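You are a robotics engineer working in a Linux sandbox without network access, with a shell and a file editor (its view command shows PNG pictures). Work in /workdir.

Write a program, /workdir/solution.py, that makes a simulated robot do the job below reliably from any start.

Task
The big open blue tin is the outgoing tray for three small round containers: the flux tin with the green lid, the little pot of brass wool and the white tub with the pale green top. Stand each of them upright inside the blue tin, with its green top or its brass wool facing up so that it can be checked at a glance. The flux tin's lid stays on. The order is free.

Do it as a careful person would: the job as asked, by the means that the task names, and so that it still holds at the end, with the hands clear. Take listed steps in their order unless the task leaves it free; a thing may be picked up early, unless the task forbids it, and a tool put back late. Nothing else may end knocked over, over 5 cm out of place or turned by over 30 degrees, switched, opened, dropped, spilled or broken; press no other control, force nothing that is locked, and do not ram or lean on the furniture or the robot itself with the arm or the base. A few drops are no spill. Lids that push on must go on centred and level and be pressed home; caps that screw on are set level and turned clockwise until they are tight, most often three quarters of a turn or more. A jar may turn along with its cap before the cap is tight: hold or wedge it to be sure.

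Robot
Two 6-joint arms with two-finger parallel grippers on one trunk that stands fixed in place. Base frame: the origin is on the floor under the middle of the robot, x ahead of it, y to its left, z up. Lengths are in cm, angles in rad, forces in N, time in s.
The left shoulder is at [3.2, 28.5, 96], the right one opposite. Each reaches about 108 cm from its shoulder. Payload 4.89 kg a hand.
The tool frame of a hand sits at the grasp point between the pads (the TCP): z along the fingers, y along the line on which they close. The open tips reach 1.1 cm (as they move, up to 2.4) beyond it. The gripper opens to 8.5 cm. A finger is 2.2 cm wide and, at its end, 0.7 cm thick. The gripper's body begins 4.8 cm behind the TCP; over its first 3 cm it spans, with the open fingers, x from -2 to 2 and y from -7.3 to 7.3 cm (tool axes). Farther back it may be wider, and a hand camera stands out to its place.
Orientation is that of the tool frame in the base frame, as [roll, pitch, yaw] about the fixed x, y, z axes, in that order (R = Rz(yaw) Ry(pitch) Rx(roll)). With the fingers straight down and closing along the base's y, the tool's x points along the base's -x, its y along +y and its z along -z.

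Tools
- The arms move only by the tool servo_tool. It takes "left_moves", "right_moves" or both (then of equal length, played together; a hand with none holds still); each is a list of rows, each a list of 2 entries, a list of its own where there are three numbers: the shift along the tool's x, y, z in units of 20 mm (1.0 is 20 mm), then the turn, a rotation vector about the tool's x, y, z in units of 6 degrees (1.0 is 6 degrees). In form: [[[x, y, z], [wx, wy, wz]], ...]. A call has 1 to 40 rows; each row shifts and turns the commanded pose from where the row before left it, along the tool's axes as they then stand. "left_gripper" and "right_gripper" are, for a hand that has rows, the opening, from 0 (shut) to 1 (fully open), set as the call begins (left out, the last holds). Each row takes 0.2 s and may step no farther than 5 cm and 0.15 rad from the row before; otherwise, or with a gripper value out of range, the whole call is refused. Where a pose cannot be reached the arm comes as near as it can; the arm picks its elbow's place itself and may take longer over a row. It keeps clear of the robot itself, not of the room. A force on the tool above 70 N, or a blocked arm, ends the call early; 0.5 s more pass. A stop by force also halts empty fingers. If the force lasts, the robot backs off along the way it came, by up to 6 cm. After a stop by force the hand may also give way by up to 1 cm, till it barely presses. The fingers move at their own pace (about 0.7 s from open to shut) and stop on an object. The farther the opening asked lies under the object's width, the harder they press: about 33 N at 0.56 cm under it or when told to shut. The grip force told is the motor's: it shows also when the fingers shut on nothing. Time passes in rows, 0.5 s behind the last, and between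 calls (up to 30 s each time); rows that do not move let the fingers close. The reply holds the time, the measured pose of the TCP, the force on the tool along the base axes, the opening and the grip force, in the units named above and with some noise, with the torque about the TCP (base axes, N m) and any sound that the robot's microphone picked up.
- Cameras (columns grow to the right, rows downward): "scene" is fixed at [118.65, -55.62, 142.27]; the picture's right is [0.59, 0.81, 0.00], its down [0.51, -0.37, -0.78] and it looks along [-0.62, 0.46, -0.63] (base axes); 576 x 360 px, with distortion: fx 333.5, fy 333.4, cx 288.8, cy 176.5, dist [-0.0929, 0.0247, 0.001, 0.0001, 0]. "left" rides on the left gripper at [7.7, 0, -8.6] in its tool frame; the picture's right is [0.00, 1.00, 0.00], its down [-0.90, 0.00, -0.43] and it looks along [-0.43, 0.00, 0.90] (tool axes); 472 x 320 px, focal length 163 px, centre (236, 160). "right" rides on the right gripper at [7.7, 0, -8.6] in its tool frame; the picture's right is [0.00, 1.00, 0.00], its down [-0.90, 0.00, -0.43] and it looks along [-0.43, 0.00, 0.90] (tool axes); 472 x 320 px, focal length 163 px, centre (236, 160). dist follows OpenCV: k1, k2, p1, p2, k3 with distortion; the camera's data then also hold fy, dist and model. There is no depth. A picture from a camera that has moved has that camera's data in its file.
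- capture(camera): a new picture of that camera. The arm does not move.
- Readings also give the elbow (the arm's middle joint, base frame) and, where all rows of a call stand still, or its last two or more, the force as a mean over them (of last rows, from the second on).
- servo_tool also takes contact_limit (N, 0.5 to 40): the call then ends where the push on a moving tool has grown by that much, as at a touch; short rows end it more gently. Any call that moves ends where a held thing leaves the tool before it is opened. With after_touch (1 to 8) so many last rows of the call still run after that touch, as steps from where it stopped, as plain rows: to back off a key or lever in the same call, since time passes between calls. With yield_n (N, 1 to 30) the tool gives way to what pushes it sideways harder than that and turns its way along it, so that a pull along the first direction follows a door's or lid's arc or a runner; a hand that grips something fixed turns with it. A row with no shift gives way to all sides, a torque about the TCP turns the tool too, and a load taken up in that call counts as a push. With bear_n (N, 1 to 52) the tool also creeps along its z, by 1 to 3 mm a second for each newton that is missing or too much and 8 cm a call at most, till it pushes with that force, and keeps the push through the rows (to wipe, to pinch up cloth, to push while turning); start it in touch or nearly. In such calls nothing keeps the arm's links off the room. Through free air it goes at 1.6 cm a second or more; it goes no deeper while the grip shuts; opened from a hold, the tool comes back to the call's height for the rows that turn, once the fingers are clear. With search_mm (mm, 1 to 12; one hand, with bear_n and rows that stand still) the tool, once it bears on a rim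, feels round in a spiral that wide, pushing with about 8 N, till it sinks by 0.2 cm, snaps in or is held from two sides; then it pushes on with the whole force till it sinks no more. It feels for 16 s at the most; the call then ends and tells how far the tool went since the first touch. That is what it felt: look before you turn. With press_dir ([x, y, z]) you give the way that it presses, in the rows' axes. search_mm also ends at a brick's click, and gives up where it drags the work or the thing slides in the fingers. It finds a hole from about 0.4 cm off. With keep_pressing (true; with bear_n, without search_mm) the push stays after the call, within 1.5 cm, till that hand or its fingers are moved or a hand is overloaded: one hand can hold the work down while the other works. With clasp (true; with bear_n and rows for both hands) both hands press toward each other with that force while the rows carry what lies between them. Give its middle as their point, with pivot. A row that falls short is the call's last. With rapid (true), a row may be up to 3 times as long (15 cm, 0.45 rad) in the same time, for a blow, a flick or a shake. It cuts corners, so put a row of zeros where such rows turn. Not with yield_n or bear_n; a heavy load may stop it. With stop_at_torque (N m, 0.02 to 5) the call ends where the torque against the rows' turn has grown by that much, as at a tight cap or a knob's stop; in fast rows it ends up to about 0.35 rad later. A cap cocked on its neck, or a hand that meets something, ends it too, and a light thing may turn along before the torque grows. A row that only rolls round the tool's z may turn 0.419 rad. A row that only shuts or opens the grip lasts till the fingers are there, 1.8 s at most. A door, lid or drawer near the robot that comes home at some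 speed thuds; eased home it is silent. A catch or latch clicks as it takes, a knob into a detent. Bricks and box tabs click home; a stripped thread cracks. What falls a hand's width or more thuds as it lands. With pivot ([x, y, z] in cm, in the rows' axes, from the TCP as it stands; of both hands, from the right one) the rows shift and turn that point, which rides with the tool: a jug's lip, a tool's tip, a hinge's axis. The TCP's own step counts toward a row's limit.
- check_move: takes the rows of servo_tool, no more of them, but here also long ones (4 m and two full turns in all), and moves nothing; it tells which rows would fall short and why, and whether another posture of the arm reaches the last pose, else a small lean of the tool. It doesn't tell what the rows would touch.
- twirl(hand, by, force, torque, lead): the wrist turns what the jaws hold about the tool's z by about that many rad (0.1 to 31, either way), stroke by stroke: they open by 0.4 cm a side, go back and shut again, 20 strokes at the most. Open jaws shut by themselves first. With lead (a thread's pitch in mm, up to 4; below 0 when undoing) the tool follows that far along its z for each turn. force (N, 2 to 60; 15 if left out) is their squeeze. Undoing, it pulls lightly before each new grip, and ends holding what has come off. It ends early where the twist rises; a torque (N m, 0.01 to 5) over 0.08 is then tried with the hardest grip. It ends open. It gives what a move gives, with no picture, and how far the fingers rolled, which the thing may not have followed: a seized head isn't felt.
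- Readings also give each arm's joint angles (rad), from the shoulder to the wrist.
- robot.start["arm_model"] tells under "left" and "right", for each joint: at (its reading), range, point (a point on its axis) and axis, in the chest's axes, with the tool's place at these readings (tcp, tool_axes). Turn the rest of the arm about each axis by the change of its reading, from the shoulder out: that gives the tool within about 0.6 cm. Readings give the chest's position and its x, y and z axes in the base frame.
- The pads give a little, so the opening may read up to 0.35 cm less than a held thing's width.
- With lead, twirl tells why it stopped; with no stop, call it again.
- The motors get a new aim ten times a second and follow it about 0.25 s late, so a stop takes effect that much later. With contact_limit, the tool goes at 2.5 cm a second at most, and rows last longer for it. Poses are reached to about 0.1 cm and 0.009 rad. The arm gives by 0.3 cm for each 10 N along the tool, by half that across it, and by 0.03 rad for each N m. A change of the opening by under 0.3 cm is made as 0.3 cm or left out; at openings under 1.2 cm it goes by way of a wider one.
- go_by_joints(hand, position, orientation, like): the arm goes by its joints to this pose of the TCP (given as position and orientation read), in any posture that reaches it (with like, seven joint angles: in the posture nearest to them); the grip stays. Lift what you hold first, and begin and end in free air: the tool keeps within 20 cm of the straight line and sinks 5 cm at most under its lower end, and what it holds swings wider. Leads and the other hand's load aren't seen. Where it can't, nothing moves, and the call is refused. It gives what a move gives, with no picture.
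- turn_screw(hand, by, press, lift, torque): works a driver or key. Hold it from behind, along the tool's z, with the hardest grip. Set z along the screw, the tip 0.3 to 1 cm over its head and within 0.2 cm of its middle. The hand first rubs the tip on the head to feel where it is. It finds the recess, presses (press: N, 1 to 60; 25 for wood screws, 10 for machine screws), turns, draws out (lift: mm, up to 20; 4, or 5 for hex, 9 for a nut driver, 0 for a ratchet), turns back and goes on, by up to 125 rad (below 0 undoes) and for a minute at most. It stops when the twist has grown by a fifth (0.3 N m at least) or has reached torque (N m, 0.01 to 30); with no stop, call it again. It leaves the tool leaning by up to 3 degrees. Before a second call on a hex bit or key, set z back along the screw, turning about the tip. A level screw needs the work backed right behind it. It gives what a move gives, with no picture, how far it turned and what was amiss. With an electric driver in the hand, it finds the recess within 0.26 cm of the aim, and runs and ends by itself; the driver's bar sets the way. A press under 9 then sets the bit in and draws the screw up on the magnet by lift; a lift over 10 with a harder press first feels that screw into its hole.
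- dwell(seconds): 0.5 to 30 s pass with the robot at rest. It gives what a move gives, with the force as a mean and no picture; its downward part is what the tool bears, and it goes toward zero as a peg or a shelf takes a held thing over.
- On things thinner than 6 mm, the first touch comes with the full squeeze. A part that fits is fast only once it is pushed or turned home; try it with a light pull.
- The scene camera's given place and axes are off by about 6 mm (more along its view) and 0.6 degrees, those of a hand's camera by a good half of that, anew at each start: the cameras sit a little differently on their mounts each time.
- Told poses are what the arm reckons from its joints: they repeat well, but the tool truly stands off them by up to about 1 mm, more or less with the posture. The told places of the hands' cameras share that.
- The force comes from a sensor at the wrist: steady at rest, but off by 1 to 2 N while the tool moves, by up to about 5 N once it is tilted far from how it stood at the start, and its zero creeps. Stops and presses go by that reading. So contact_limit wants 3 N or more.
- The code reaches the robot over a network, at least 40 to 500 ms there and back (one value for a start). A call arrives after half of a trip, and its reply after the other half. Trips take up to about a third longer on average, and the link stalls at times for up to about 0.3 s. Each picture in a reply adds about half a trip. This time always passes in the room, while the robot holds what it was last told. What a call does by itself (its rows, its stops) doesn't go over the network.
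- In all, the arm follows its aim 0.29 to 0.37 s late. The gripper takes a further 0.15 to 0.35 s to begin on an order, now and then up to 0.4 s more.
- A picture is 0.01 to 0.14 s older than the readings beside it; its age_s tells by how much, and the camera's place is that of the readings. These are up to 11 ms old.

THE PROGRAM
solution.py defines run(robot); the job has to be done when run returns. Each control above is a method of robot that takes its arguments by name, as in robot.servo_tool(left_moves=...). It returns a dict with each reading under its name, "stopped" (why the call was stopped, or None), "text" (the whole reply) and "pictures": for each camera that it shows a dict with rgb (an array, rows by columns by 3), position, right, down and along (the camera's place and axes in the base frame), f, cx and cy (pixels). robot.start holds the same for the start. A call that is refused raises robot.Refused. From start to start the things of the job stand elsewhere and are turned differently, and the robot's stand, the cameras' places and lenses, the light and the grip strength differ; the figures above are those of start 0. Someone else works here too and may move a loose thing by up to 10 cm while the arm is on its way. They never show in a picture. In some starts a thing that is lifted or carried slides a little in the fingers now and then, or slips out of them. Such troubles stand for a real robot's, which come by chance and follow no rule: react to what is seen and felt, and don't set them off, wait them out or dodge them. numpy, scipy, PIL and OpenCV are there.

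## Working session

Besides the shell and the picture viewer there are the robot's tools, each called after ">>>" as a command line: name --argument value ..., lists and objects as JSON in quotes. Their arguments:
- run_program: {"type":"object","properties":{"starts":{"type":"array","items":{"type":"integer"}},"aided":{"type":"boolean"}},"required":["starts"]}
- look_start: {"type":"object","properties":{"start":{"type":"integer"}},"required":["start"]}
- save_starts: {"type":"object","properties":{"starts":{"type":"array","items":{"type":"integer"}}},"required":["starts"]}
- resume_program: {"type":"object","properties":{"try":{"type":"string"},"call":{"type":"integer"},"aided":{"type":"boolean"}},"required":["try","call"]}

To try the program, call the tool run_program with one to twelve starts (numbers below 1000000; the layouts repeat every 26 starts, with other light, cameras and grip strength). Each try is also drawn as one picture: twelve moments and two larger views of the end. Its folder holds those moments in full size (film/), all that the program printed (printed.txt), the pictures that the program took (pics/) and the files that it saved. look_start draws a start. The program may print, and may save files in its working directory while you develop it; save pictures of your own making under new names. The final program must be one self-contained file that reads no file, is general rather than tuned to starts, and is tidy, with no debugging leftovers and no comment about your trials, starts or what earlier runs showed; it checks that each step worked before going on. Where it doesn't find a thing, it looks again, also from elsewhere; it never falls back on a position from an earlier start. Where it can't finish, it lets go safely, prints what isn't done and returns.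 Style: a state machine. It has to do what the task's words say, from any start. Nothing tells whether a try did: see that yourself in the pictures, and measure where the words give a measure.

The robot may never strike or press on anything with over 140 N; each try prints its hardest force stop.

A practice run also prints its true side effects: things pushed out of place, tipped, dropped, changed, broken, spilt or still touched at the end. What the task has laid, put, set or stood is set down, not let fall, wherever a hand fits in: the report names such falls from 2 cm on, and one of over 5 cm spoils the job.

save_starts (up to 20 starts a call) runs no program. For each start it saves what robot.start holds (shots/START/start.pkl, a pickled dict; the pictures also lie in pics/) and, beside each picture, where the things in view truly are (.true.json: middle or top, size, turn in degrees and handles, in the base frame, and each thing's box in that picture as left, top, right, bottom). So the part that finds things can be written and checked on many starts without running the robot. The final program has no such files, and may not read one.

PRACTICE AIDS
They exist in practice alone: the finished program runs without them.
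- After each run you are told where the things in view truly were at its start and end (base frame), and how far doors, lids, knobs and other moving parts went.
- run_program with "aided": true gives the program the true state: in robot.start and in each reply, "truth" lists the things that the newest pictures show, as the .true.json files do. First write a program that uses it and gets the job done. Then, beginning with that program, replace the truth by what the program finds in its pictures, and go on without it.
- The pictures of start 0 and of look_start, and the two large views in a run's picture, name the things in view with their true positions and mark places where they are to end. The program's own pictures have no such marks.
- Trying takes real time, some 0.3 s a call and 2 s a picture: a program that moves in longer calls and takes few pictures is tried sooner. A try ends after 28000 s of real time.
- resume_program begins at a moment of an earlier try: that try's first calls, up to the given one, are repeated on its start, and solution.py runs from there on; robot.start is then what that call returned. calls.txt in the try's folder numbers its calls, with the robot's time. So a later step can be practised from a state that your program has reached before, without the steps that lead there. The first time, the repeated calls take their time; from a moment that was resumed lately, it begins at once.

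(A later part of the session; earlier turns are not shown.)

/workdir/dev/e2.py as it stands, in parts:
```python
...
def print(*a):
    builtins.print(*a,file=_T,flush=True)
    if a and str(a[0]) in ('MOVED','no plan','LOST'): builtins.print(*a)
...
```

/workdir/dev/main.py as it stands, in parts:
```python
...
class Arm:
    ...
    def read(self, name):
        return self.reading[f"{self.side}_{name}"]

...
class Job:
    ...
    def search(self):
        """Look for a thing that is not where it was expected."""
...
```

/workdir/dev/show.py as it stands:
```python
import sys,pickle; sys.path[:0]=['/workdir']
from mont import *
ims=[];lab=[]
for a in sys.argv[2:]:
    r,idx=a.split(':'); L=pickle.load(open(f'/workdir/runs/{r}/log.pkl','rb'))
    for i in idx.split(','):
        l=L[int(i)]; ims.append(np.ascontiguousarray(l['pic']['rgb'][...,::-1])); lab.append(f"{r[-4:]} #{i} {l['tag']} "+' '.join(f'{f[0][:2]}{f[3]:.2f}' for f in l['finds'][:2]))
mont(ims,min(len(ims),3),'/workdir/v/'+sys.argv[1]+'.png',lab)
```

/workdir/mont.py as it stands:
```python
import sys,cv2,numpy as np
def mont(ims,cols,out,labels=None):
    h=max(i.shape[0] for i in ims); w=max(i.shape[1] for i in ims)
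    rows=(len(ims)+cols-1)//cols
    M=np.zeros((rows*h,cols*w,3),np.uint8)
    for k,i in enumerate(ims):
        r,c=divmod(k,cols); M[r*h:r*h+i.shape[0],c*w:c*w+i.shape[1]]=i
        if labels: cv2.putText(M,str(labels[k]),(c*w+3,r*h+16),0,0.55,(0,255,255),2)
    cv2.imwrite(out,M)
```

>>> run_program --starts '[46,47,48,49,50,51,52,53]' --aided true

```text
start 46: the program ran to its end; ended at 224 s after 119 calls; force stops 0; side effects: none; picture: runs/010_start46/film.png
truly, at the start (base frame, cm): flux tin middle [93.3, -12.7, 76.9], turned -45.0 degrees; spares tin middle [66.5, -4.9, 80.2], turned 57.0 degrees; brass wool tip cleaner middle [51.8, 7.3, 77.2], turned -175.0 degrees; tub of degreasing paste middle [89.0, -32.9, 77.2], turned 29.0 degrees; brass wool middle [51.8, 7.3, 78.1], slid to -0.0 (shut 0.0, open 1.1); black meter lead middle [66.6, 28.9, 76.3]; six volt battery middle [54.4, 39.6, 81.3], turned -48.0 degrees; voltmeter dial middle [76.8, 27.3, 79.3], turned to 0.0 degrees (shut 0.0, open 90.0); six volt battery middle [59.0, 43.6, 81.3], turned -44.0 degrees; red meter lead middle [77.7, 14.6, 76.3]; blue voltmeter middle [77.8, 28.3, 77.4], turned -45.0 degrees; red meter probe middle [83.0, 22.9, 76.6], turned -135.0 degrees; black meter clip middle [75.3, 36.4, 76.6], turned -45.0 degrees; six volt battery middle [63.5, 47.5, 81.3], turned -40.0 degrees
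truly, at the end (base frame, cm): spares tin middle [66.6, -4.9, 80.2], turned 57.0 degrees; brass wool tip cleaner middle [64.2, -9.8, 77.6], turned -177.0 degrees; tub of degreasing paste middle [64.8, -1.0, 77.6], turned 78.0 degrees; six volt battery middle [54.4, 39.6, 81.3], turned -48.0 degrees; six volt battery middle [59.0, 43.6, 81.3], turned -44.0 degrees; six volt battery middle [63.5, 47.5, 81.3], turned -40.0 degrees; black meter lead middle [66.6, 28.9, 76.3]; brass wool middle [64.2, -9.8, 78.5], slid to -0.0 (shut 0.0, open 1.1); voltmeter dial middle [76.8, 27.3, 79.3], turned to 0.0 degrees (shut 0.0, open 90.0); black meter clip middle [75.3, 36.4, 76.6], turned -45.0 degrees; blue voltmeter middle [77.8, 28.3, 77.4], turned -45.0 degrees
truly, parts that move: brass wool slides from 0 (shut) to 11 (open) mm: -0 at the start, -0 to -0 on the way, -0 at the end; voltmeter dial turns from 0 (shut) to 90 (open) degrees: 0 at the start, 0 to 0 on the way, 0 at the end; torch slider slides from 0 (shut) to 7 (open) mm: 0 at the start, 0 to 0 on the way, 0 at the end; new power switch button slides from 0 (shut) to 3 (open) mm: -0 at the start, -0 to -0 on the way, -0 at the end
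FAULT view pot
The pot of brass wool slipped out of the fingers.
The pot of brass wool slipped out of the fingers.
surv insp h OK h OK G reco sear G carr reco sear OK choo fini

start 47: the program ran to its end; ended at 175 s after 95 calls; force stops 0; side effects: none; picture: runs/010_start47/film.png
truly, at the start (base frame, cm): flux tin middle [93.3, -5.6, 76.9], turned -45.0 degrees; spares tin middle [69.4, 6.5, 80.2], turned 59.0 degrees; brass wool tip cleaner middle [49.3, 27.1, 77.2], turned 156.0 degrees; tub of degreasing paste middle [80.7, -8.7, 77.2], turned 116.0 degrees; brass wool middle [49.3, 27.1, 78.1], slid to -0.0 (shut 0.0, open 1.1); voltmeter dial middle [76.8, 34.4, 79.3], turned to 0.0 degrees (shut 0.0, open 90.0); black meter lead middle [66.5, 35.9, 76.3]; red meter lead middle [77.7, 21.7, 76.3]; blue voltmeter middle [77.8, 35.4, 77.4], turned -45.0 degrees; six volt battery middle [54.4, 46.7, 81.3], turned -48.0 degrees; red meter probe middle [83.0, 30.0, 76.6], turned -135.0 degrees; six volt battery middle [59.0, 50.7, 81.3], turned -44.0 degrees; black meter clip middle [75.3, 43.5, 76.6], turned -45.0 degrees; six volt battery middle [63.5, 54.6, 81.3], turned -40.0 degrees; flux tin lid middle [93.3, -5.6, 77.6], turned -45.0 degrees; bulb cap middle [88.7, 52.7, 84.9], turned -45.0 degrees
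truly, at the end (base frame, cm): spares tin middle [69.4, 6.5, 80.2], turned 59.0 degrees; brass wool tip cleaner middle [69.1, 1.4, 77.6], turned -119.0 degrees; tub of degreasing paste middle [67.0, 9.7, 77.6], turned 169.0 degrees; six volt battery middle [54.4, 46.7, 81.3], turned -48.0 degrees; six volt battery middle [59.0, 50.7, 81.3], turned -44.0 degrees; black meter lead middle [66.5, 35.9, 76.3]; six volt battery middle [63.5, 54.6, 81.3], turned -40.0 degrees; voltmeter dial middle [76.8, 34.4, 79.3], turned to 0.0 degrees (shut 0.0, open 90.0); black meter clip middle [75.3, 43.5, 76.6], turned -45.0 degrees; blue voltmeter middle [77.8, 35.4, 77.4], turned -45.0 degrees
truly, parts that move: brass wool slides from 0 (shut) to 11 (open) mm: -0 at the start, -0 to -0 on the way, -0 at the end; voltmeter dial turns from 0 (shut) to 90 (open) degrees: 0 at the start, 0 to 0 on the way, 0 at the end; new power switch button slides from 0 (shut) to 3 (open) mm: -0 at the start, -0 to -0 on the way, -0 at the end
FAULT view tub
The white tub slipped out of the fingers.
surv insp G carr reco sear OK OK OK choo fini

start 48: the program ran to its end; ended at 463 s after 247 calls; force stops 0; side effects: tip cleaner tipped; tip cleaner was dropped, not set down; picture: runs/010_start48/film.png
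truly, at the start (base frame, cm): flux tin middle [86.3, -12.7, 76.9], turned -45.0 degrees; spares tin middle [59.7, 2.8, 80.2], turned -61.0 degrees; brass wool tip cleaner middle [46.8, 17.0, 77.2], turned 176.0 degrees; tub of degreasing paste middle [89.6, -36.5, 77.2], turned 179.0 degrees; brass wool middle [46.8, 17.0, 78.1], slid to -0.0 (shut 0.0, open 1.1); black meter lead middle [59.5, 28.9, 76.3]; voltmeter dial middle [69.7, 27.3, 79.3], turned to 0.0 degrees (shut 0.0, open 90.0); red meter lead middle [70.7, 14.6, 76.3]; six volt battery middle [47.4, 39.6, 81.3], turned -48.0 degrees; blue voltmeter middle [70.7, 28.3, 77.4], turned -45.0 degrees; red meter probe middle [75.9, 22.9, 76.6], turned -135.0 degrees; six volt battery middle [51.9, 43.6, 81.3], turned -44.0 degrees; black meter clip middle [68.2, 36.4, 76.6], turned -45.0 degrees; six volt battery middle [56.4, 47.5, 81.3], turned -40.0 degrees; flux tin lid middle [86.3, -12.7, 77.6], turned -45.0 degrees
truly, at the end (base frame, cm): flux tin middle [64.5, 1.6, 77.3], turned -175.0 degrees; spares tin middle [59.7, 2.8, 80.2], turned -61.0 degrees; brass wool tip cleaner middle [57.3, 5.2, 80.1], turned -166.0 degrees; tub of degreasing paste middle [58.1, 6.6, 77.6], turned -161.0 degrees; six volt battery middle [47.4, 39.6, 81.3], turned -48.0 degrees; six volt battery middle [51.9, 43.6, 81.3], turned -44.0 degrees; six volt battery middle [56.4, 47.5, 81.3], turned -40.0 degrees; black meter lead middle [59.5, 28.9, 76.3]; voltmeter dial middle [69.7, 27.3, 79.3], turned to 0.0 degrees (shut 0.0, open 90.0); black meter clip middle [68.2, 36.4, 76.6], turned -45.0 degrees; blue voltmeter middle [70.7, 28.3, 77.4], turned -45.0 degrees; red meter lead middle [70.7, 14.6, 76.3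]; red meter probe middle [75.9, 22.9, 76.6], turned -135.0 degrees; bulb cap middle [81.7, 45.6, 84.9], turned -45.0 degrees; screw dish middle [70.0, 55.9, 78.1], turned -45.0 degrees
truly, parts that move: brass wool slides from 0 (shut) to 11 (open) mm: -0 at the start, -0 to 2.9 on the way, 2.9 at the end; voltmeter dial turns from 0 (shut) to 90 (open) degrees: 0 at the start, 0 to 0 on the way, 0 at the end; new power switch button slides from 0 (shut) to 3 (open) mm: -0 at the start, -0 to -0 on the way, -0 at the end; soldering iron switch turns from -12 (shut) to 12 (open) degrees: -12 at the start, -12 to -12 on the way, -12 at the end; torch slider slides from 0 (shut) to 7 (open) mm: 0 at the start, 0 to 0 on the way, 0 at the end
FAULT view pot
The white tub slipped out of the fingers.
The white tub slipped out of the fingers.
The white tub slipped out of the fingers.
The pot of brass wool slipped out of the fingers.
The pot of brass wool slipped out of the fingers.
The pot of brass wool is nowhere to be seen standing upright.
The pot of brass wool is nowhere to be seen standing upright.
NOT done: stand the pot of brass wool in the blue tin.
surv insp h G carr reco sear h G reco sear G reco sear OK OK G carr reco sear G carr alig reco sear choo sear choo fini

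start 49: the program ran to its end; ended at 1216 s after 532 calls; force stops 0; side effects: tip cleaner tipped; paste tub tipped; tip cleaner was dropped, not set down; paste tub was dropped, not set down; picture: runs/010_start49/film.png
truly, at the start (base frame, cm): flux tin middle [89.8, -16.3, 76.9], turned -45.0 degrees; spares tin middle [72.3, -6.4, 80.2], turned 136.0 degrees; brass wool tip cleaner middle [54.4, 8.2, 77.2], turned 37.0 degrees; tub of degreasing paste middle [84.1, -25.8, 77.2], turned -112.0 degrees; brass wool middle [54.4, 8.2, 78.1], slid to -0.0 (shut 0.0, open 1.1); black meter lead middle [63.0, 25.3, 76.3]; voltmeter dial middle [73.3, 23.8, 79.3], turned to 0.0 degrees (shut 0.0, open 90.0); six volt battery middle [50.9, 36.1, 81.3], turned -48.0 degrees; six volt battery middle [55.4, 40.0, 81.3], turned -44.0 degrees; blue voltmeter middle [74.2, 24.7, 77.4], turned -45.0 degrees; red meter lead middle [74.2, 11.1, 76.3]; black meter clip middle [71.7, 32.8, 76.6], turned -45.0 degrees; red meter probe middle [79.4, 19.3, 76.6], turned -135.0 degrees; six volt battery middle [60.0, 44.0, 81.3], turned -40.0 degrees; flux tin lid middle [89.8, -16.3, 77.6], turned -45.0 degrees; unfinished LED bulb middle [89.7, 37.5, 80.9], turned -45.0 degrees
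truly, at the end (base frame, cm): spares tin middle [72.1, -6.4, 80.2], turned 136.0 degrees; brass wool tip cleaner middle [68.3, -10.3, 77.6], turned -33.0 degrees; tub of degreasing paste middle [75.4, -8.6, 77.6], turned 62.0 degrees; six volt battery middle [50.9, 36.1, 81.3], turned -48.0 degrees; six volt battery middle [55.4, 40.0, 81.3], turned -44.0 degrees; six volt battery middle [60.0, 44.0, 81.3], turned -40.0 degrees; black meter lead middle [63.0, 25.3, 76.3]; black meter clip middle [71.7, 32.8, 76.6], turned -45.0 degrees; voltmeter dial middle [73.3, 23.8, 79.3], turned to 0.0 degrees (shut 0.0, open 90.0); blue voltmeter middle [74.2, 24.7, 77.4], turned -45.0 degrees
truly, parts that move: brass wool slides from 0 (shut) to 11 (open) mm: -0 at the start, -0 to 2.9 on the way, 2.9 at the end; voltmeter dial turns from 0 (shut) to 90 (open) degrees: 0 at the start, 0 to 0 on the way, 0 at the end; new power switch button slides from 0 (shut) to 3 (open) mm: -0 at the start, -0 to -0 on the way, -0 at the end
FAULT rim tub
The white tub slipped out of the fingers.
The white tub is nowhere to be seen standing upright.
The white tub is nowhere to be seen standing upright.
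The pot of brass wool is nowhere to be seen standing upright.
The pot of brass wool is nowhere to be seen standing upright.
NOT done: stand the white tub in the blue tin.
NOT done: stand the pot of brass wool in the blue tin.
surv insp h G carr alig reco sear choo sear G carr alig lowe lift carr alig lowe lift carr alig lowe lift carr alig lowe lift carr alig lowe reco put_ insp G carr alig lowe lift carr alig lowe lift carr alig lowe lift carr alig lowe lift carr alig lowe reco put_ insp G carr alig lowe lift carr alig lowe lift carr alig lowe lift carr alig lowe lift carr alig lowe reco put_ insp G carr alig lowe lift carr alig lowe lift carr alig lowe rele insp G carr alig lowe lift carr alig lowe lift carr alig lowe lift carr alig lowe lift carr alig lowe reco put_ insp G carr alig lowe lift carr alig lowe lift carr alig lowe lift carr alig lowe lift carr alig lowe reco put_ insp G carr alig lowe lift carr alig lowe lift carr alig lowe lift carr alig lowe lift carr alig lowe reco put_ insp choo sear choo sear choo fini

start 50: the program ran to its end; ended at 997 s after 442 calls; force stops 0; side effects: paste tub tipped; paste tub was dropped, not set down; picture: runs/010_start50/film.png
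truly, at the start (base frame, cm): flux tin middle [93.3, -12.7, 76.9], turned -45.0 degrees; spares tin middle [73.1, -2.0, 80.2], turned 38.0 degrees; brass wool tip cleaner middle [55.6, 4.2, 77.2], turned 20.0 degrees; tub of degreasing paste middle [94.4, -34.4, 77.2], turned -11.0 degrees; brass wool middle [55.6, 4.2, 78.1], slid to -0.0 (shut 0.0, open 1.1); black meter lead middle [66.6, 28.8, 76.3]; six volt battery middle [54.4, 39.6, 81.3], turned -48.0 degrees; voltmeter dial middle [76.8, 27.3, 79.3], turned to 0.0 degrees (shut 0.0, open 90.0); red meter lead middle [77.7, 14.6, 76.3]; six volt battery middle [59.0, 43.6, 81.3], turned -44.0 degrees; blue voltmeter middle [77.8, 28.3, 77.4], turned -45.0 degrees; red meter probe middle [83.0, 22.9, 76.6], turned -135.0 degrees; black meter clip middle [75.3, 36.4, 76.6], turned -45.0 degrees; six volt battery middle [63.5, 47.5, 81.3], turned -40.0 degrees
truly, at the end (base frame, cm): flux tin middle [69.2, -2.6, 77.3], turned 85.0 degrees; spares tin middle [73.1, -2.0, 80.2], turned 37.0 degrees; brass wool tip cleaner middle [76.1, -6.4, 77.6], turned -55.0 degrees; tub of degreasing paste middle [75.9, 0.8, 77.6], turned 174.0 degrees; six volt battery middle [54.4, 39.6, 81.3], turned -48.0 degrees; six volt battery middle [59.0, 43.6, 81.3], turned -44.0 degrees; six volt battery middle [63.5, 47.5, 81.3], turned -40.0 degrees; black meter lead middle [66.6, 28.8, 76.3]; voltmeter dial middle [76.8, 27.3, 79.3], turned to 0.0 degrees (shut 0.0, open 90.0); black meter clip middle [75.3, 36.4, 76.6], turned -45.0 degrees; blue voltmeter middle [77.8, 28.3, 77.4], turned -45.0 degrees
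truly, parts that move: brass wool slides from 0 (shut) to 11 (open) mm: -0 at the start, -0 to -0 on the way, -0 at the end; voltmeter dial turns from 0 (shut) to 90 (open) degrees: 0 at the start, 0 to 0 on the way, 0 at the end; new power switch button slides from 0 (shut) to 3 (open) mm: -0 at the start, -0 to -0 on the way, -0 at the end; torch slider slides from 0 (shut) to 7 (open) mm: 0 at the start, 0 to 0 on the way, 0 at the end; soldering iron switch turns from -12 (shut) to 12 (open) degrees: -12 at the start, -12 to -12 on the way, -12 at the end
FAULT rim tub
The white tub slipped out of the fingers.
The white tub is nowhere to be seen standing upright.
The white tub is nowhere to be seen standing upright.
NOT done: stand the white tub in the blue tin.
surv insp G carr alig reco sear choo sear G carr alig lowe lift carr alig lowe lift carr alig lowe lift carr alig lowe lift carr alig lowe reco put_ insp G carr alig lowe lift carr alig lowe lift carr alig lowe lift carr alig lowe rele insp G carr alig lowe lift carr alig lowe lift carr alig lowe lift carr alig lowe lift carr alig lowe reco put_ insp G carr alig lowe lift carr alig lowe lift carr alig lowe lift carr alig lowe lift carr alig lowe reco put_ insp G carr alig lowe lift carr alig lowe lift carr alig lowe lift carr alig lowe lift carr alig lowe reco put_ insp G carr alig lowe lift carr alig lowe lift carr alig lowe lift carr alig lowe lift carr alig lowe reco put_ insp G carr alig lowe lift carr alig lowe lift carr alig lowe lift carr alig lowe lift carr alig lowe rele insp choo fini

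start 51: the program ran to its end; ended at 202 s after 114 calls; force stops 0; side effects: none; picture: runs/010_start51/film.png
truly, at the start (base frame, cm): flux tin middle [89.8, -9.2, 76.9], turned -45.0 degrees; spares tin middle [72.0, -1.1, 80.2], turned 136.0 degrees; brass wool tip cleaner middle [54.5, 13.2, 77.2], turned -23.0 degrees; tub of degreasing paste middle [92.4, -36.9, 77.2], turned -86.0 degrees; voltmeter dial middle [73.2, 30.9, 79.3], turned to 0.0 degrees (shut 0.0, open 90.0); blue voltmeter middle [74.2, 31.8, 77.4], turned -45.0 degrees; black meter lead middle [63.0, 32.4, 76.3]; red meter probe middle [79.4, 26.4, 76.6], turned -135.0 degrees; red meter lead middle [74.2, 18.2, 76.3]; black meter clip middle [71.7, 39.9, 76.6], turned -45.0 degrees; brass wool middle [54.5, 13.2, 78.1], slid to -0.0 (shut 0.0, open 1.1); six volt battery middle [50.9, 43.2, 81.3], turned -48.0 degrees; six volt battery middle [55.4, 47.1, 81.3], turned -44.0 degrees; bulb cap middle [89.7, 44.7, 84.9], turned -45.0 degrees; bulb cap middle [85.2, 49.2, 84.9], turned -45.0 degrees; six volt battery middle [59.9, 51.1, 81.3], turned -40.0 degrees
truly, at the end (base frame, cm): spares tin middle [72.0, -1.1, 80.2], turned 136.0 degrees; brass wool tip cleaner middle [76.1, -4.5, 77.6], turned 62.0 degrees; tub of degreasing paste middle [71.1, 2.6, 77.6], turned -42.0 degrees; six volt battery middle [50.9, 43.2, 81.3], turned -48.0 degrees; six volt battery middle [55.4, 47.1, 81.3], turned -44.0 degrees; black meter lead middle [63.0, 32.4, 76.3]; six volt battery middle [59.9, 51.1, 81.3], turned -40.0 degrees; voltmeter dial middle [73.2, 30.9, 79.3], turned to 0.0 degrees (shut 0.0, open 90.0); black meter clip middle [71.7, 39.9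, 76.6], turned -45.0 degrees; blue voltmeter middle [74.2, 31.8, 77.4], turned -45.0 degrees; red meter lead middle [74.2, 18.2, 76.3]; red meter probe middle [79.4, 26.4, 76.6], turned -135.0 degrees
truly, parts that move: voltmeter dial turns from 0 (shut) to 90 (open) degrees: 0 at the start, 0 to 0 on the way, 0 at the end; brass wool slides from 0 (shut) to 11 (open) mm: -0 at the start, -0 to -0 on the way, -0 at the end; new power switch button slides from 0 (shut) to 3 (open) mm: -0 at the start, -0 to -0 on the way, -0 at the end; worn power switch button slides from 0 (shut) to 3 (open) mm: -0 at the start, -0 to -0 on the way, -0 at the end; torch slider slides from 0 (shut) to 7 (open) mm: 0 at the start, 0 to 0 on the way, 0 at the end; soldering iron switch turns from -12 (shut) to 12 (open) degrees: -12 at the start, -12 to -12 on the way, -12 at the end; power strip switch turns from -12 (shut) to 12 (open) degrees: 12 at the start, 12 to 12 on the way, 12 at the end
FAULT rim pot
The pot of brass wool slipped out of the fingers.
surv insp OK h OK h G carr alig reco sear OK choo fini

start 52: the program ran to its end; ended at 395 s after 194 calls; force stops 0; side effects: tip cleaner tipped; tip cleaner was dropped, not set down; picture: runs/010_start52/film.png
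truly, at the start (base frame, cm): flux tin middle [86.3, -12.7, 76.9], turned -45.0 degrees; spares tin middle [60.8, -2.5, 80.2], turned -147.0 degrees; brass wool tip cleaner middle [37.0, 12.9, 77.2], turned -103.0 degrees; tub of degreasing paste middle [91.9, -22.1, 77.2], turned 3.0 degrees; voltmeter dial middle [69.7, 27.3, 79.3], turned to 0.0 degrees (shut 0.0, open 90.0); black meter lead middle [59.5, 28.8, 76.3]; blue voltmeter middle [70.7, 28.3, 77.4], turned -45.0 degrees; red meter lead middle [70.7, 14.6, 76.3]; red meter probe middle [75.9, 22.9, 76.6], turned -135.0 degrees; black meter clip middle [68.2, 36.4, 76.6], turned -45.0 degrees; six volt battery middle [47.4, 39.6, 81.3], turned -48.0 degrees; six volt battery middle [51.9, 43.6, 81.3], turned -44.0 degrees; brass wool middle [37.0, 12.9, 78.1], slid to -0.0 (shut 0.0, open 1.1); six volt battery middle [56.4, 47.5, 81.3], turned -40.0 degrees; flux tin lid middle [86.3, -12.7, 77.6], turned -45.0 degrees; bulb cap middle [86.2, 41.1, 84.9], turned -45.0 degrees
truly, at the end (base frame, cm): 
truly, parts that move: voltmeter dial turns from 0 (shut) to 90 (open) degrees: 0 at the start, 0 to 0 on the way, 0 at the end; brass wool slides from 0 (shut) to 11 (open) mm: -0 at the start, -0 to -0 on the way, -0 at the end; new power switch button slides from 0 (shut) to 3 (open) mm: -0 at the start, -0 to -0 on the way, -0 at the end; worn power switch button slides from 0 (shut) to 3 (open) mm: -0 at the start, -0 to -0 on the way, -0 at the end
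FAULT rim pot
The pot of brass wool slipped out of the fingers.
The pot of brass wool slipped out of the fingers.
The pot of brass wool is nowhere to be seen standing upright.
The pot of brass wool is nowhere to be seen standing upright.
NOT done: stand the pot of brass wool in the blue tin.
surv insp h OK OK h G reco sear G carr alig reco sear choo sear choo fini

start 53: the program ran to its end; ended at 199 s after 102 calls; force stops 0; side effects: none; picture: runs/010_start53/film.png
truly, at the start (base frame, cm): flux tin middle [89.8, -16.2, 76.9], turned -45.0 degrees; spares tin middle [63.1, -7.5, 80.2], turned 38.0 degrees; brass wool tip cleaner middle [39.5, 8.0, 77.2], turned -132.0 degrees; tub of degreasing paste middle [84.8, -31.7, 77.2], turned 58.0 degrees; voltmeter dial middle [73.2, 23.8, 79.3], turned to 0.0 degrees (shut 0.0, open 90.0); black meter lead middle [63.0, 25.3, 76.3]; blue voltmeter middle [74.2, 24.8, 77.4], turned -45.0 degrees; six volt battery middle [50.9, 36.1, 81.3], turned -48.0 degrees; red meter lead middle [74.2, 11.1, 76.3]; black meter clip middle [71.7, 32.9, 76.6], turned -45.0 degrees; six volt battery middle [55.4, 40.0, 81.3], turned -44.0 degrees; red meter probe middle [79.4, 19.4, 76.6], turned -135.0 degrees; six volt battery middle [59.9, 44.0, 81.3], turned -40.0 degrees; brass wool middle [39.5, 8.0, 78.1], slid to -0.0 (shut 0.0, open 1.1); bulb cap middle [85.2, 42.1, 84.9], turned -45.0 degrees; bulb cap middle [89.7, 37.6, 84.9], turned -45.0 degrees
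truly, at the end (base frame, cm): flux tin middle [61.3, -12.1, 77.3], turned 95.0 degrees; spares tin middle [63.1, -7.5, 80.2], turned 38.0 degrees; brass wool tip cleaner middle [68.1, -8.7, 77.6], turned 39.0 degrees; tub of degreasing paste middle [61.0, -3.6, 77.6], turned 113.0 degrees; six volt battery middle [50.9, 36.1, 81.3], turned -48.0 degrees; six volt battery middle [55.4, 40.0, 81.3], turned -44.0 degrees; six volt battery middle [59.9, 44.0, 81.3], turned -40.0 degrees; black meter lead middle [63.0, 25.3, 76.3]; flux tin lid middle [61.3, -12.1, 78.0], turned 95.0 degrees; black meter clip middle [71.7, 32.9, 76.6], turned -45.0 degrees; voltmeter dial middle [73.2, 23.8, 79.3], turned to 0.0 degrees (shut 0.0, open 90.0); blue voltmeter middle [74.2, 24.8, 77.4], turned -45.0 degrees; brass wool middle [68.1, -8.7, 78.5], slid to -0.0 (shut 0.0, open 1.1)
truly, parts that move: voltmeter dial turns from 0 (shut) to 90 (open) degrees: 0 at the start, 0 to 0 on the way, 0 at the end; brass wool slides from 0 (shut) to 11 (open) mm: -0 at the start, -0 to -0 on the way, -0 at the end; new power switch button slides from 0 (shut) to 3 (open) mm: -0 at the start, -0 to -0 on the way, -0 at the end
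FAULT view pot
The pot of brass wool slipped out of the fingers.
surv insp h OK OK h G carr reco sear OK choo fini
```

```bash
cd /workdir; grep -vE "find|pic " runs/010_start48/trace.txt | awk '/DROP/{f=1} f' | cut -c1-220 | sed -n 1,45p; python3 dev/slips.py 'runs/0[01]*' 2>&1 | tail -40; cat dev/slips.py
```

```text
   DROP view
   left n=2 t=200.5 [50.7  13.53 91.51] h-50 l25 slack 47.0 F [1.4, 1.9, -0.2] w 8.53 gf 0.0  heard: thud
   left n=2 t=202.2 [50.7  13.53 91.51] h-50 l25 slack 47.0 F [1.7, 1.9, -0.2] w 5.25 gf 0.1 
RECOVER pot
   left n=2 t=203.7 [50.7  13.53 91.51] h-50 l25 slack 47.0 F [1.6, 2.1, -0.2] w 4.25 gf 0.0 
   left n=2 t=205.1 [50.71 13.53 91.51] h-50 l25 slack 47.0 F [1.6, 2.1, -0.2] w 7.12 gf 0.2 
   left n=2 t=206.6 [50.7  13.53 91.51] h-50 l25 slack 47.0 F [1.5, 2.1, -0.3] w 8.53 gf 0.1 
SEARCH pot
   left n=5 t=208.3 [45.85 26.62 94.46] h-70 l25 slack 50.3 F [1.8, 1.8, 0.0] w 8.53 gf 0.0 
CHOOSE pot
   grasp pot left [280.  25.] (4.0, 8.5, 76.0)
HOVER pot
   left n=4 t=210.0 [50.   19.46 90.53] h-80 l25 slack 46.0 F [2.5, 1.1, -0.1] w 8.53 gf 0.0 
   left n=2 t=211.1 [49.98 19.5  90.53] h-80 l25 slack 46.1 F [2.4, 1.3, -0.3] w 8.53 gf 0.0 
DESCEND pot
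   left n=17 t=215.3 [49.85 19.34 82.53] h-80 l25 slack 48.8 F [2.0, 1.4, 0.0] w 8.53 gf 0.0 
   left n=9 t=217.9 [49.74 19.21 78.52] h-80 l25 slack 49.7 F [2.7, 1.1, 0.1] w 8.53 gf 0.0 
GRIP pot
   left n=1 t=219.0 [49.79 19.3  78.52] h-80 l25 slack 49.7 F [2.0, 1.1, -0.5] w 8.53 gf 0.2 
   left n=9 t=221.5 [50.49 15.36 78.48] h-80 l25 slack 47.6 F [2.7, 2.3, -0.6] w 8.53 gf 0.1 
   left n=2 t=223.8 [50.49 15.37 78.49] h-80 l25 slack 47.6 F [2.8, 1.7, -0.8] w 6.05 gf 42.8 
LIFT pot
   left n=9 t=226.4 [50.54 15.34 90.52] h-80 l25 slack 44.4 F [2.2, 1.6, -1.5] w 6.05 gf 43.2 
CARRY pot
   left n=4 t=227.9 [51.65 14.23 91.49] h-55 l25 slack 46.1 F [1.9, 1.9, -1.4] w 6.05 gf 42.8 
ALIGN pot
   left n=8 t=230.1 [56.11  3.22 90.75] h-93 l25 slack 32.5 F [1.7, 1.1, -0.9] w 5.28 gf 0.0 stopped in row 6 (left hand): the held thing left the tool; the commanded pose is now the measured one
RECOVER pot
   left n=2 t=231.6 [56.12  3.2  90.78] h-93 l25 slack 32.5 F [2.3, 2.0, -0.6] w 4.15 gf 0.1 
   left n=2 t=233.2 [56.12  3.2  90.77] h-93 l25 slack 32.5 F [2.2, 1.8, -0.6] w 7.15 gf 0.0 
   left n=2 t=234.7 [56.12  3.2  90.77] h-93 l25 slack 32.5 F [2.3, 2.0, -0.4] w 8.53 gf 0.0 
SEARCH pot
   left n=5 t=236.4 [57.36 17.22 94.45] h-95 l25 slack 34.4 F [2.6, 0.9, -0.4] w 8.53 gf 0.0 
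   left n=13 t=239.8 [69.84  0.65 94.63] h170 l25 slack 2.5 F [0.5, -0.9, 0.3] w 8.53 gf 0.1 
   left n=3 t=241.2 [73.73  3.98 94.48] h-175 l25 slack 1.7 F [1.0, -0.2, 1.0] w 8.53 gf 0.0 
   left n=13 t=244.6 [ 59.83 -11.22  94.48] h90 l25 slack 5.5 F [-2.3, -1.1, 1.4] w 8.53 gf 0.1 
   left n=16 t=248.7 [ 44.83  31.95 105.95] h-180 l-0 slack 37.7 F [0.3, 0.3, 1.1] w 8.53 gf 0.1 
   left n=1 t=249.7 [ 45.04  32.02 106.03] h180 l0 slack 37.4 F [-0.2, 0.2, 1.3] w 8.53 gf 0.1 
   right n=22 t=254.8 [ 81.81 -29.72  94.56] h20 l25 slack 23.0 F [0.7, 1.3, 1.4] w 8.53 gf 0.2 
   right n=22 t=260.0 [ 44.95 -32.06 105.77] h-180 l-0 slack 37.8 F [0.2, 0.0, -0.5] w 8.53 gf 0.0 
   left n=21 t=264.9 [ 87.07 -13.48  94.5 ] h-55 l25 slack 1.4 F [1.7, 1.7, 0.3] w 8.53 gf 0.0 
   left n=22 t=270.1 [ 44.92  31.99 105.65] h-180 l-0 slack 38.0 F [-0.6, 0.5, 0.8] w 8.53 gf 0.0 
   right n=22 t=275.1 [ 57.34 -30.92  94.63] h25 l25 slack 46.3 F [0.4, 0.8, 1.4] w 8.53 gf 0.1 
   right n=37 t=283.4 [ 64.04 -12.32  94.49] h-65 l25 slack 23.1 F [-0.2, 0.1, -0.3] w 8.53 gf 0.1 
   right n=11 t=286.4 [ 55.68 -15.99  94.51] h-140 l25 slack 21.0 F [-0.5, -1.9, -0.6] w 8.53 gf 0.1 
Traceback (most recent call last):
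  File "/workdir/dev/slips.py", line 3, in <module>
    L=open(f).read().split('\n'); out=[]
      ~~~~^^^
IsADirectoryError: [Errno 21] Is a directory: 'runs/003_start0'
import re,glob,sys,pickle,numpy as np
for f in sorted(glob.glob(sys.argv[1])):
    L=open(f).read().split('\n'); out=[]
    for i,l in enumerate(L):
        if l.startswith('LIFT'):
            th=l.split()[1]; g=L[i-3]; 
            if 'gf' not in g: continue
            t0=float(re.search(r't=([\d.]+)',g)[1]); gf=re.search(r'gf ([\d.]+)',g)[1]; w=re.search(r' w ([\d.]+)',g)[1]; lean=re.search(r' l(-?\d+)',g)[1]
            p0=np.array(re.search(r'\[(.*?)\]',g)[1].split(),float)
            res='ok'
            for m in L[i+1:]:
                if m.startswith(('RELEASE','RECOVER')): break
                if m[:1].isupper(): st=m.split()[0]
                if 'left the' in m:
                    p=np.array(re.search(r'\[(.*?)\]',m)[1].split(),float)
                    res=f"SLIP+{float(re.search(r't=([0-9.]+)',m)[1])-t0:.1f}s up{p[2]-p0[2]:.0f} far{np.linalg.norm((p-p0)[:2]):.0f}"
            out.append(f"{th} {gf}N w{w} l{lean} {res}")
    if any('SLIP' in o for o in out) or len(sys.argv)>2: print(f[5:-10],' | '.join(out))
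```

View /workdir/runs/010_start48/film.png

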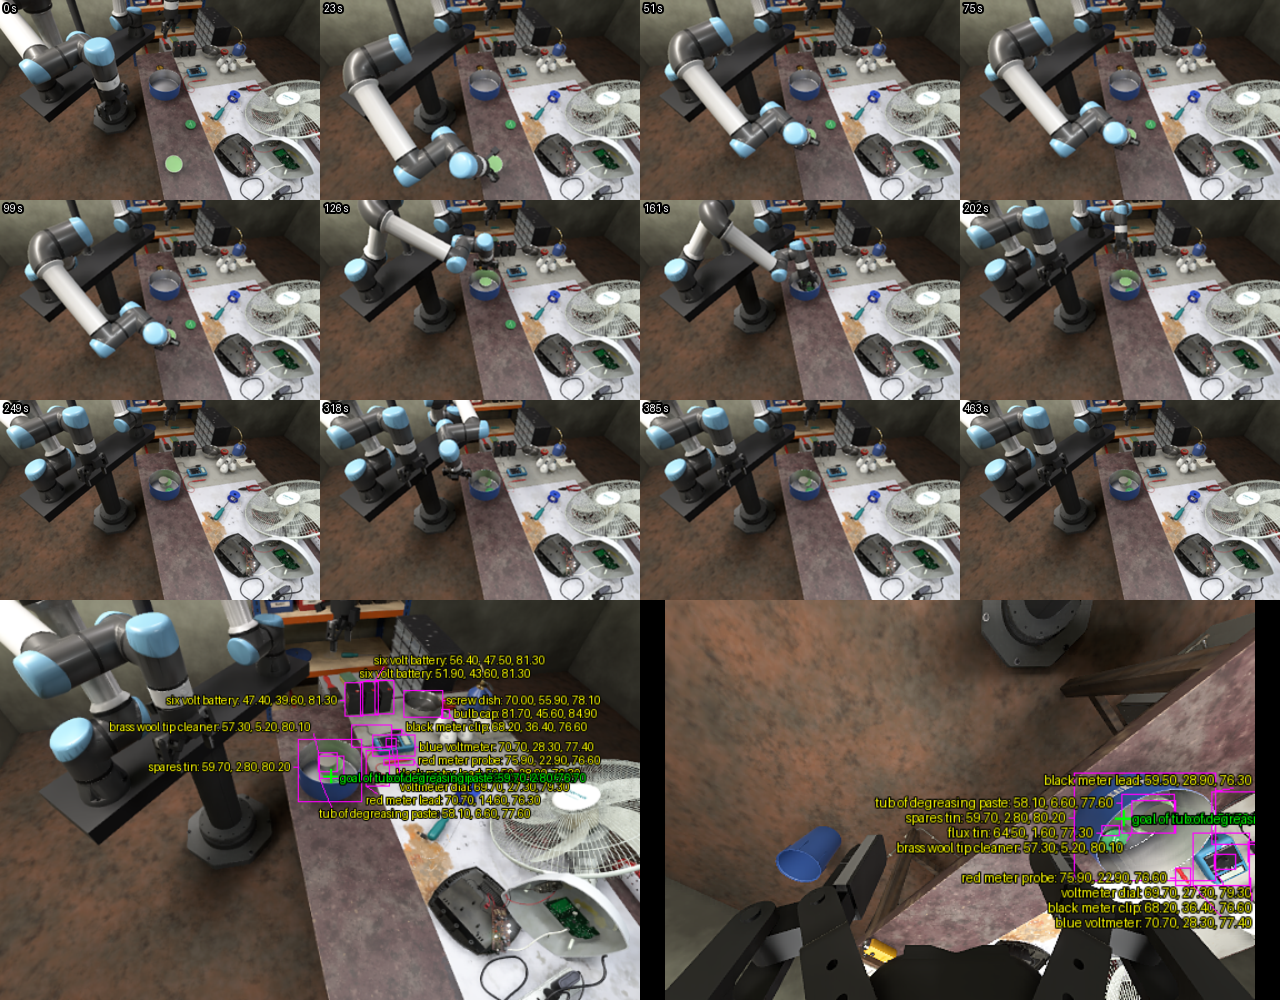

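```bash
cd /workdir; python3 dev/slips.py 'runs/0[01]*/trace.txt' | grep -o "SLIP[^|]*" | sort -t+ -k2 -n | tr '\n' ';'; echo; python3 dev/slips.py 'runs/0[01]*/trace.txt' all | tr '|' '\n' | wc -l; for s in 48 49 50 52; do echo == $s; grep -E "tilt [1-9]" runs/010_start$s/trace.txt | head -3;  awk '/^SEARCH/{s=1} s&&/pic/{p=$2} /tilt [1-9]/{print "first pic",p; exit}' runs/010_start$s/trace.txt; done
```

```text
SLIP+1.7s up6 far0 ;SLIP+2.0s up6 far0 ;SLIP+2.0s up8 far0 ;SLIP+2.0s up9 far0 ;SLIP+2.0s up9 far0 ;SLIP+2.0s up9 far0 ;SLIP+2.1s up7 far0 ;SLIP+2.2s up11 far0 ;SLIP+2.2s up6 far0 ;SLIP+2.2s up8 far0 ;SLIP+2.3s up10 far0 ;SLIP+2.3s up12 far0 ;SLIP+2.4s up10 far0 ;SLIP+2.4s up9 far0 ;SLIP+2.5s up10 far0 ;SLIP+2.5s up10 far0 ;SLIP+2.5s up12 far0 ;SLIP+2.5s up12 far0 ;SLIP+2.6s up11 far0 ;SLIP+2.7s up12 far0 ;SLIP+2.8s up12 far0 ;SLIP+3.0s up12 far0 ;SLIP+4.5s up13 far8 ;SLIP+4.7s up13 far21 ;SLIP+5.0s up13 far4 ;SLIP+5.2s up13 far22 ;SLIP+5.4s up13 far30 ;SLIP+6.3s up12 far13;
236
== 48
     find pot within 20 score 0.13 NO [64.32  1.8 ] err [ 7.02 -3.4 ] z 78.9 tilt 180
     find pot within 20 score 0.12 NO [64.72  1.4 ] err [ 7.42 -3.8 ] z 78.9 tilt 180
     find pot within 20 score 0.12 NO [64.59  1.55] err [ 7.29 -3.65] z 78.9 tilt 180
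first pic 43
== 49
     find tub within 20 score 0.12 NO [72.48 -8.04] err [-0.02  0.16] z 76.3 tilt 180
     find tub within 20 score 0.11 NO [72.28 -8.24] err [-0.22 -0.04] z 76.3 tilt 180
     find tub within 20 score 0.14 NO [72.46 -8.33] err [-0.04 -0.13] z 76.3 tilt 180
first pic 10
== 50
     find tub within 20 score 0.10 NO [74.56  0.97] err [-0.34  0.47] z 76.3 tilt 180
     find tub within 20 score 0.25 NO [74.96  0.37] err [ 0.06 -0.13] z 76.3 tilt 180
     find tub within 20 score 0.21 NO [75.09  0.3 ] err [ 0.19 -0.2 ] z 76.3 tilt 180
first pic 9
== 52
```

```bash
cd /workdir; python3 dev/show.py a 010_start48:43,44,46 010_start49:10,11,13 010_start50:9,10,12; grep -vE "find|pic " runs/010_start52/trace.txt | awk '/DROP/{f=1} f' | head -8; tail -3 runs/010_start52/trace.txt
```

```text
   DROP rim
   left n=2 t=150.7 [53.22  4.05 91.49] h-40 l25 slack 40.1 F [-0.1, -0.5, 0.5] w 8.52 gf 0.0 
   left n=2 t=152.4 [53.22  4.05 91.49] h-40 l25 slack 40.1 F [-0.1, -0.6, 0.5] w 5.2 gf 0.1 
   left n=40 t=161.1 [64.82 -1.3  90.6 ] h25 l25 slack 22.3 F [-0.4, -1.1, 1.3] w 5.2 gf 0.1 
   left n=2 t=162.2 [65.36 -1.62 90.55] h10 l25 slack 23.9 F [-0.3, 0.1, 0.7] w 5.2 gf 0.0 
RECOVER pot
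   left n=2 t=163.7 [65.37 -1.6  90.55] h10 l25 slack 23.9 F [-0.4, 0.1, 0.7] w 4.2 gf 0.1 
   left n=2 t=165.4 [65.37 -1.6  90.55] h10 l25 slack 23.9 F [-0.3, 0.4, 0.5] w 7.12 gf 0.1 
FINISH pot
   left n=9 t=394.5 [ 44.96  32.02 105.93] h180 l-0 slack 37.7 F [0.8, 0.1, -0.1] w 8.52 gf 0.0 
surv insp h OK OK h G reco sear G carr alig reco sear choo sear choo fini
```

View /workdir/v/a.png

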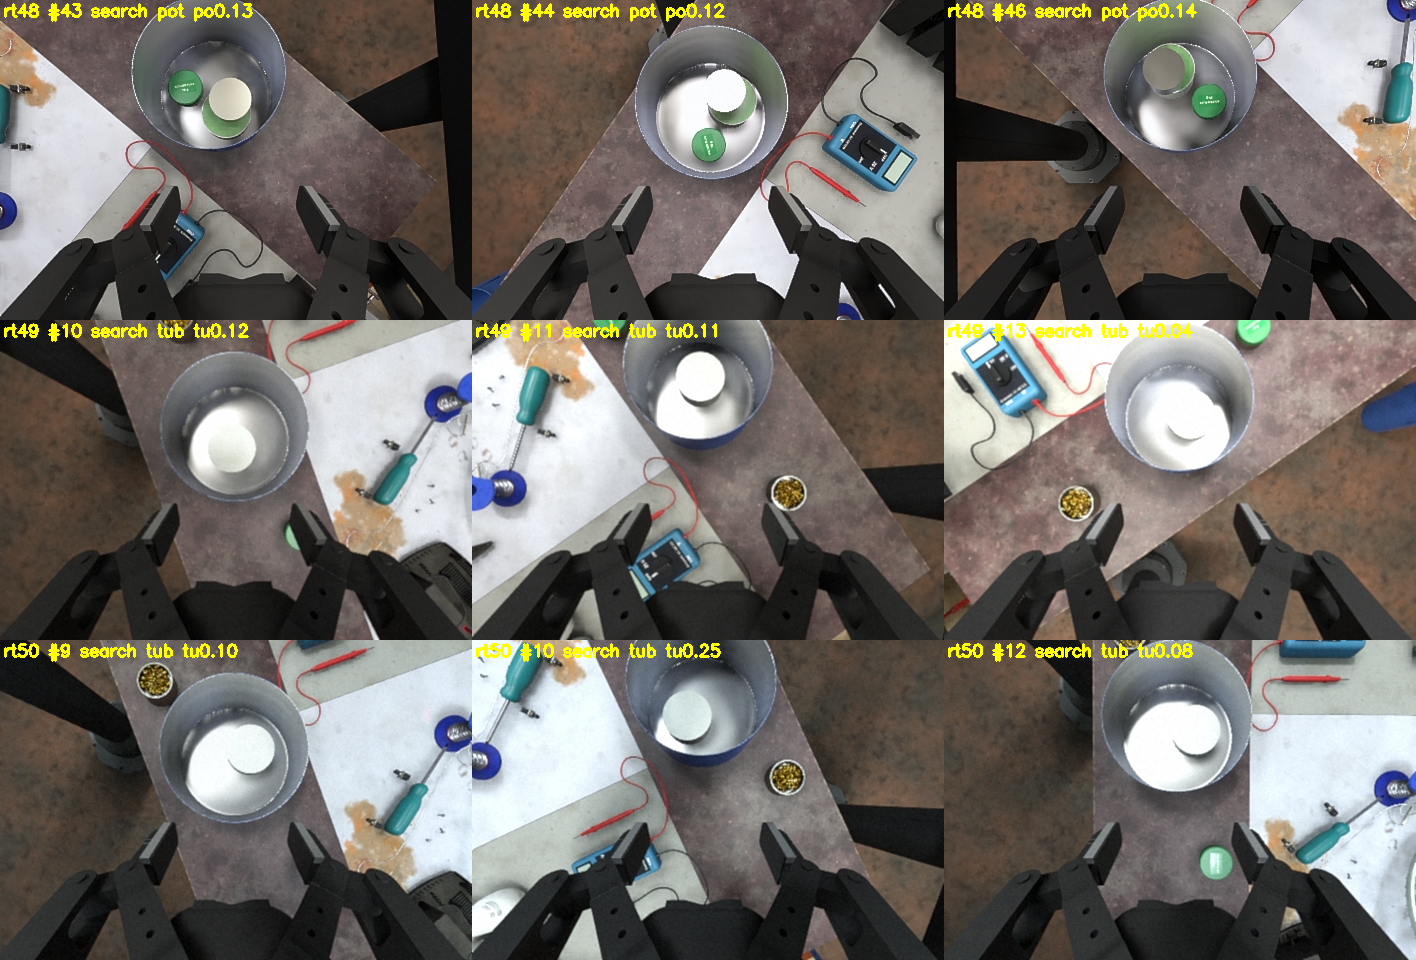

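View /workdir/runs/010_start52/film.png

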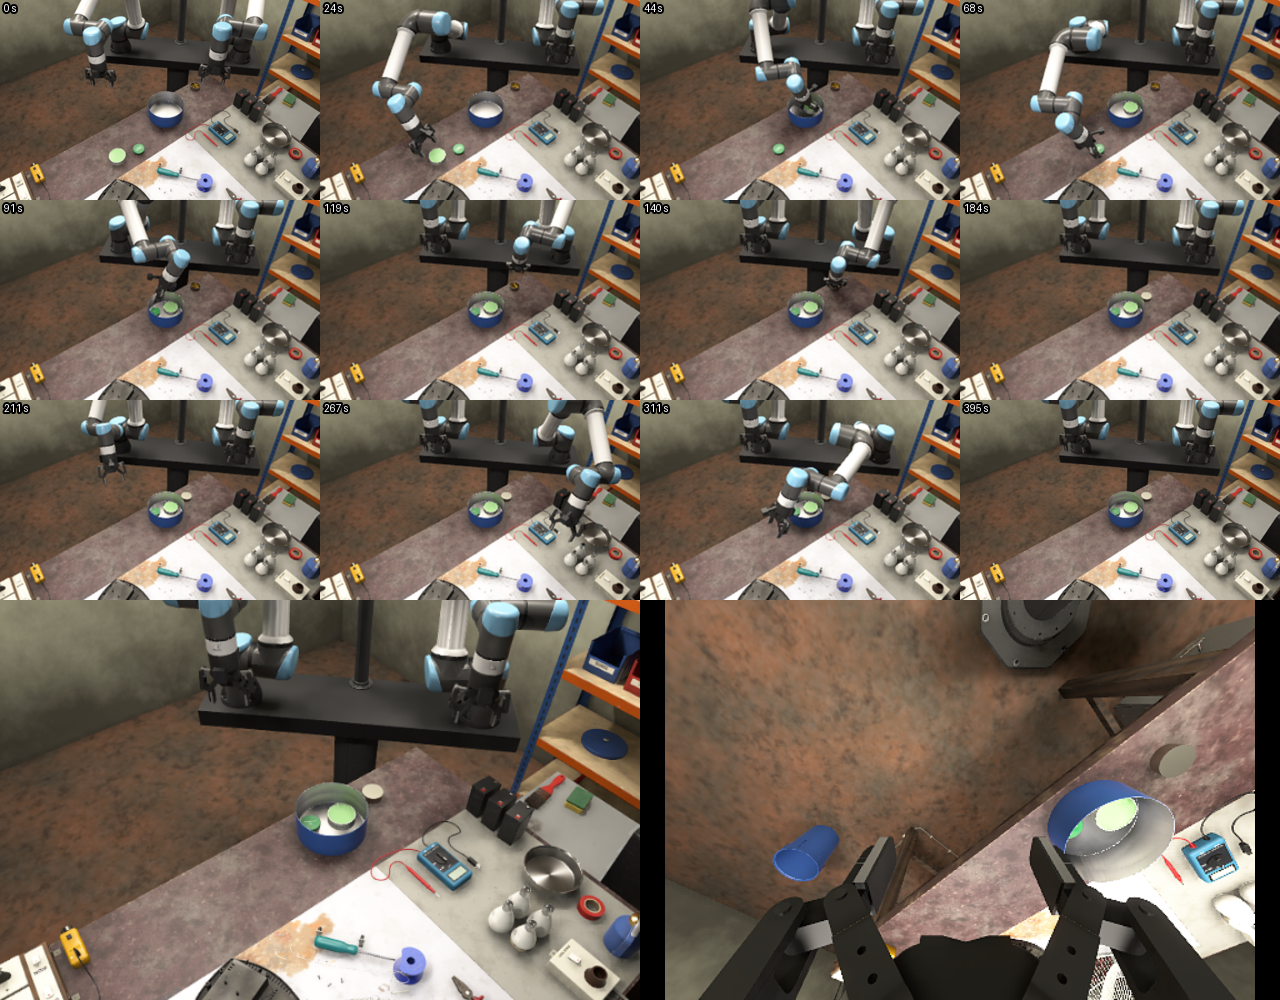

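```bash
cd /workdir; python3 - <<'EOF'
import re,glob,numpy as np,collections
rows=[];leans=collections.Counter()
for f in sorted(glob.glob('runs/0[01]*/trace.txt')):
    L=open(f).read().split('\n')
    for i,l in enumerate(L):
        if l.startswith('   grasp'): leans[(l.split('[')[1].split(']')[0].split()[1], l.strip().endswith('76.4)'))]+=1
        if l.startswith('LOWER'):
            j=i+1
            while L[j].startswith(' '): j+=1
            if not L[j].startswith('RELEASE'): continue
            z=[float(re.search(r'\[(.*?)\]',m)[1].split()[2]) for m in L[i+1:j]]
            w=float(re.search(r' w ([\d.]+)',L[j-1])[1]); lean=int(re.search(r' l(-?\d+)',L[j-1])[1])
            th=l.split()[1]; r={'tub':4,'flux':2.9,'pot':3.1}[th]; op=2*r-.3
            tip=np.sqrt(5.75**2-(3.7-(8.5-op)/2)**2)-3.3; a=np.radians(5*round(lean/5))
            rows.append((round(z[-1]-(76.4+.3+tip*np.cos(a)+1.1*np.sin(a)),2),f[5:-10],th,len(z)))
rows.sort(); print(len(rows),rows[:3],np.percentile([r[0] for r in rows],[5,50,75,90])); print(*rows[-16:],sep='\n'); print(sorted(leans.items()))
EOF
```

```text
120 [(np.float64(-0.07), '008_start28', 'pot', 2), (np.float64(-0.07), '009_start45', 'flux', 2), (np.float64(-0.06), '007_start5', 'pot', 2)] [-0.05  0.03  0.07  0.11]
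(np.float64(0.09), '010_start52', 'flux', 2)
(np.float64(0.1), '010_start46', 'tub', 2)
(np.float64(0.11), '007_start8', 'pot', 2)
(np.float64(0.11), '008_start32', 'flux', 2)
(np.float64(0.11), '010_start46', 'pot', 2)
(np.float64(0.12), '009_start40', 'flux', 2)
(np.float64(0.13), '006_start7', 'tub', 2)
(np.float64(0.14), '008_start27', 'tub', 2)
(np.float64(0.29), '007_start19', 'pot', 2)
(np.float64(0.49), '008_start32', 'pot', 2)
(np.float64(0.58), '007_start14', 'tub', 2)
(np.float64(0.63), '008_start36', 'tub', 2)
(np.float64(0.99), '007_start3', 'pot', 2)
(np.float64(1.01), '007_start18', 'pot', 2)
(np.float64(1.13), '007_start3', 'tub', 2)
(np.float64(1.62), '010_start49', 'flux', 1)
[(('10.', False), 1), (('25.', False), 267), (('25.', True), 7), (('30.', False), 2), (('30.', True), 1), (('35.', False), 1)]
```

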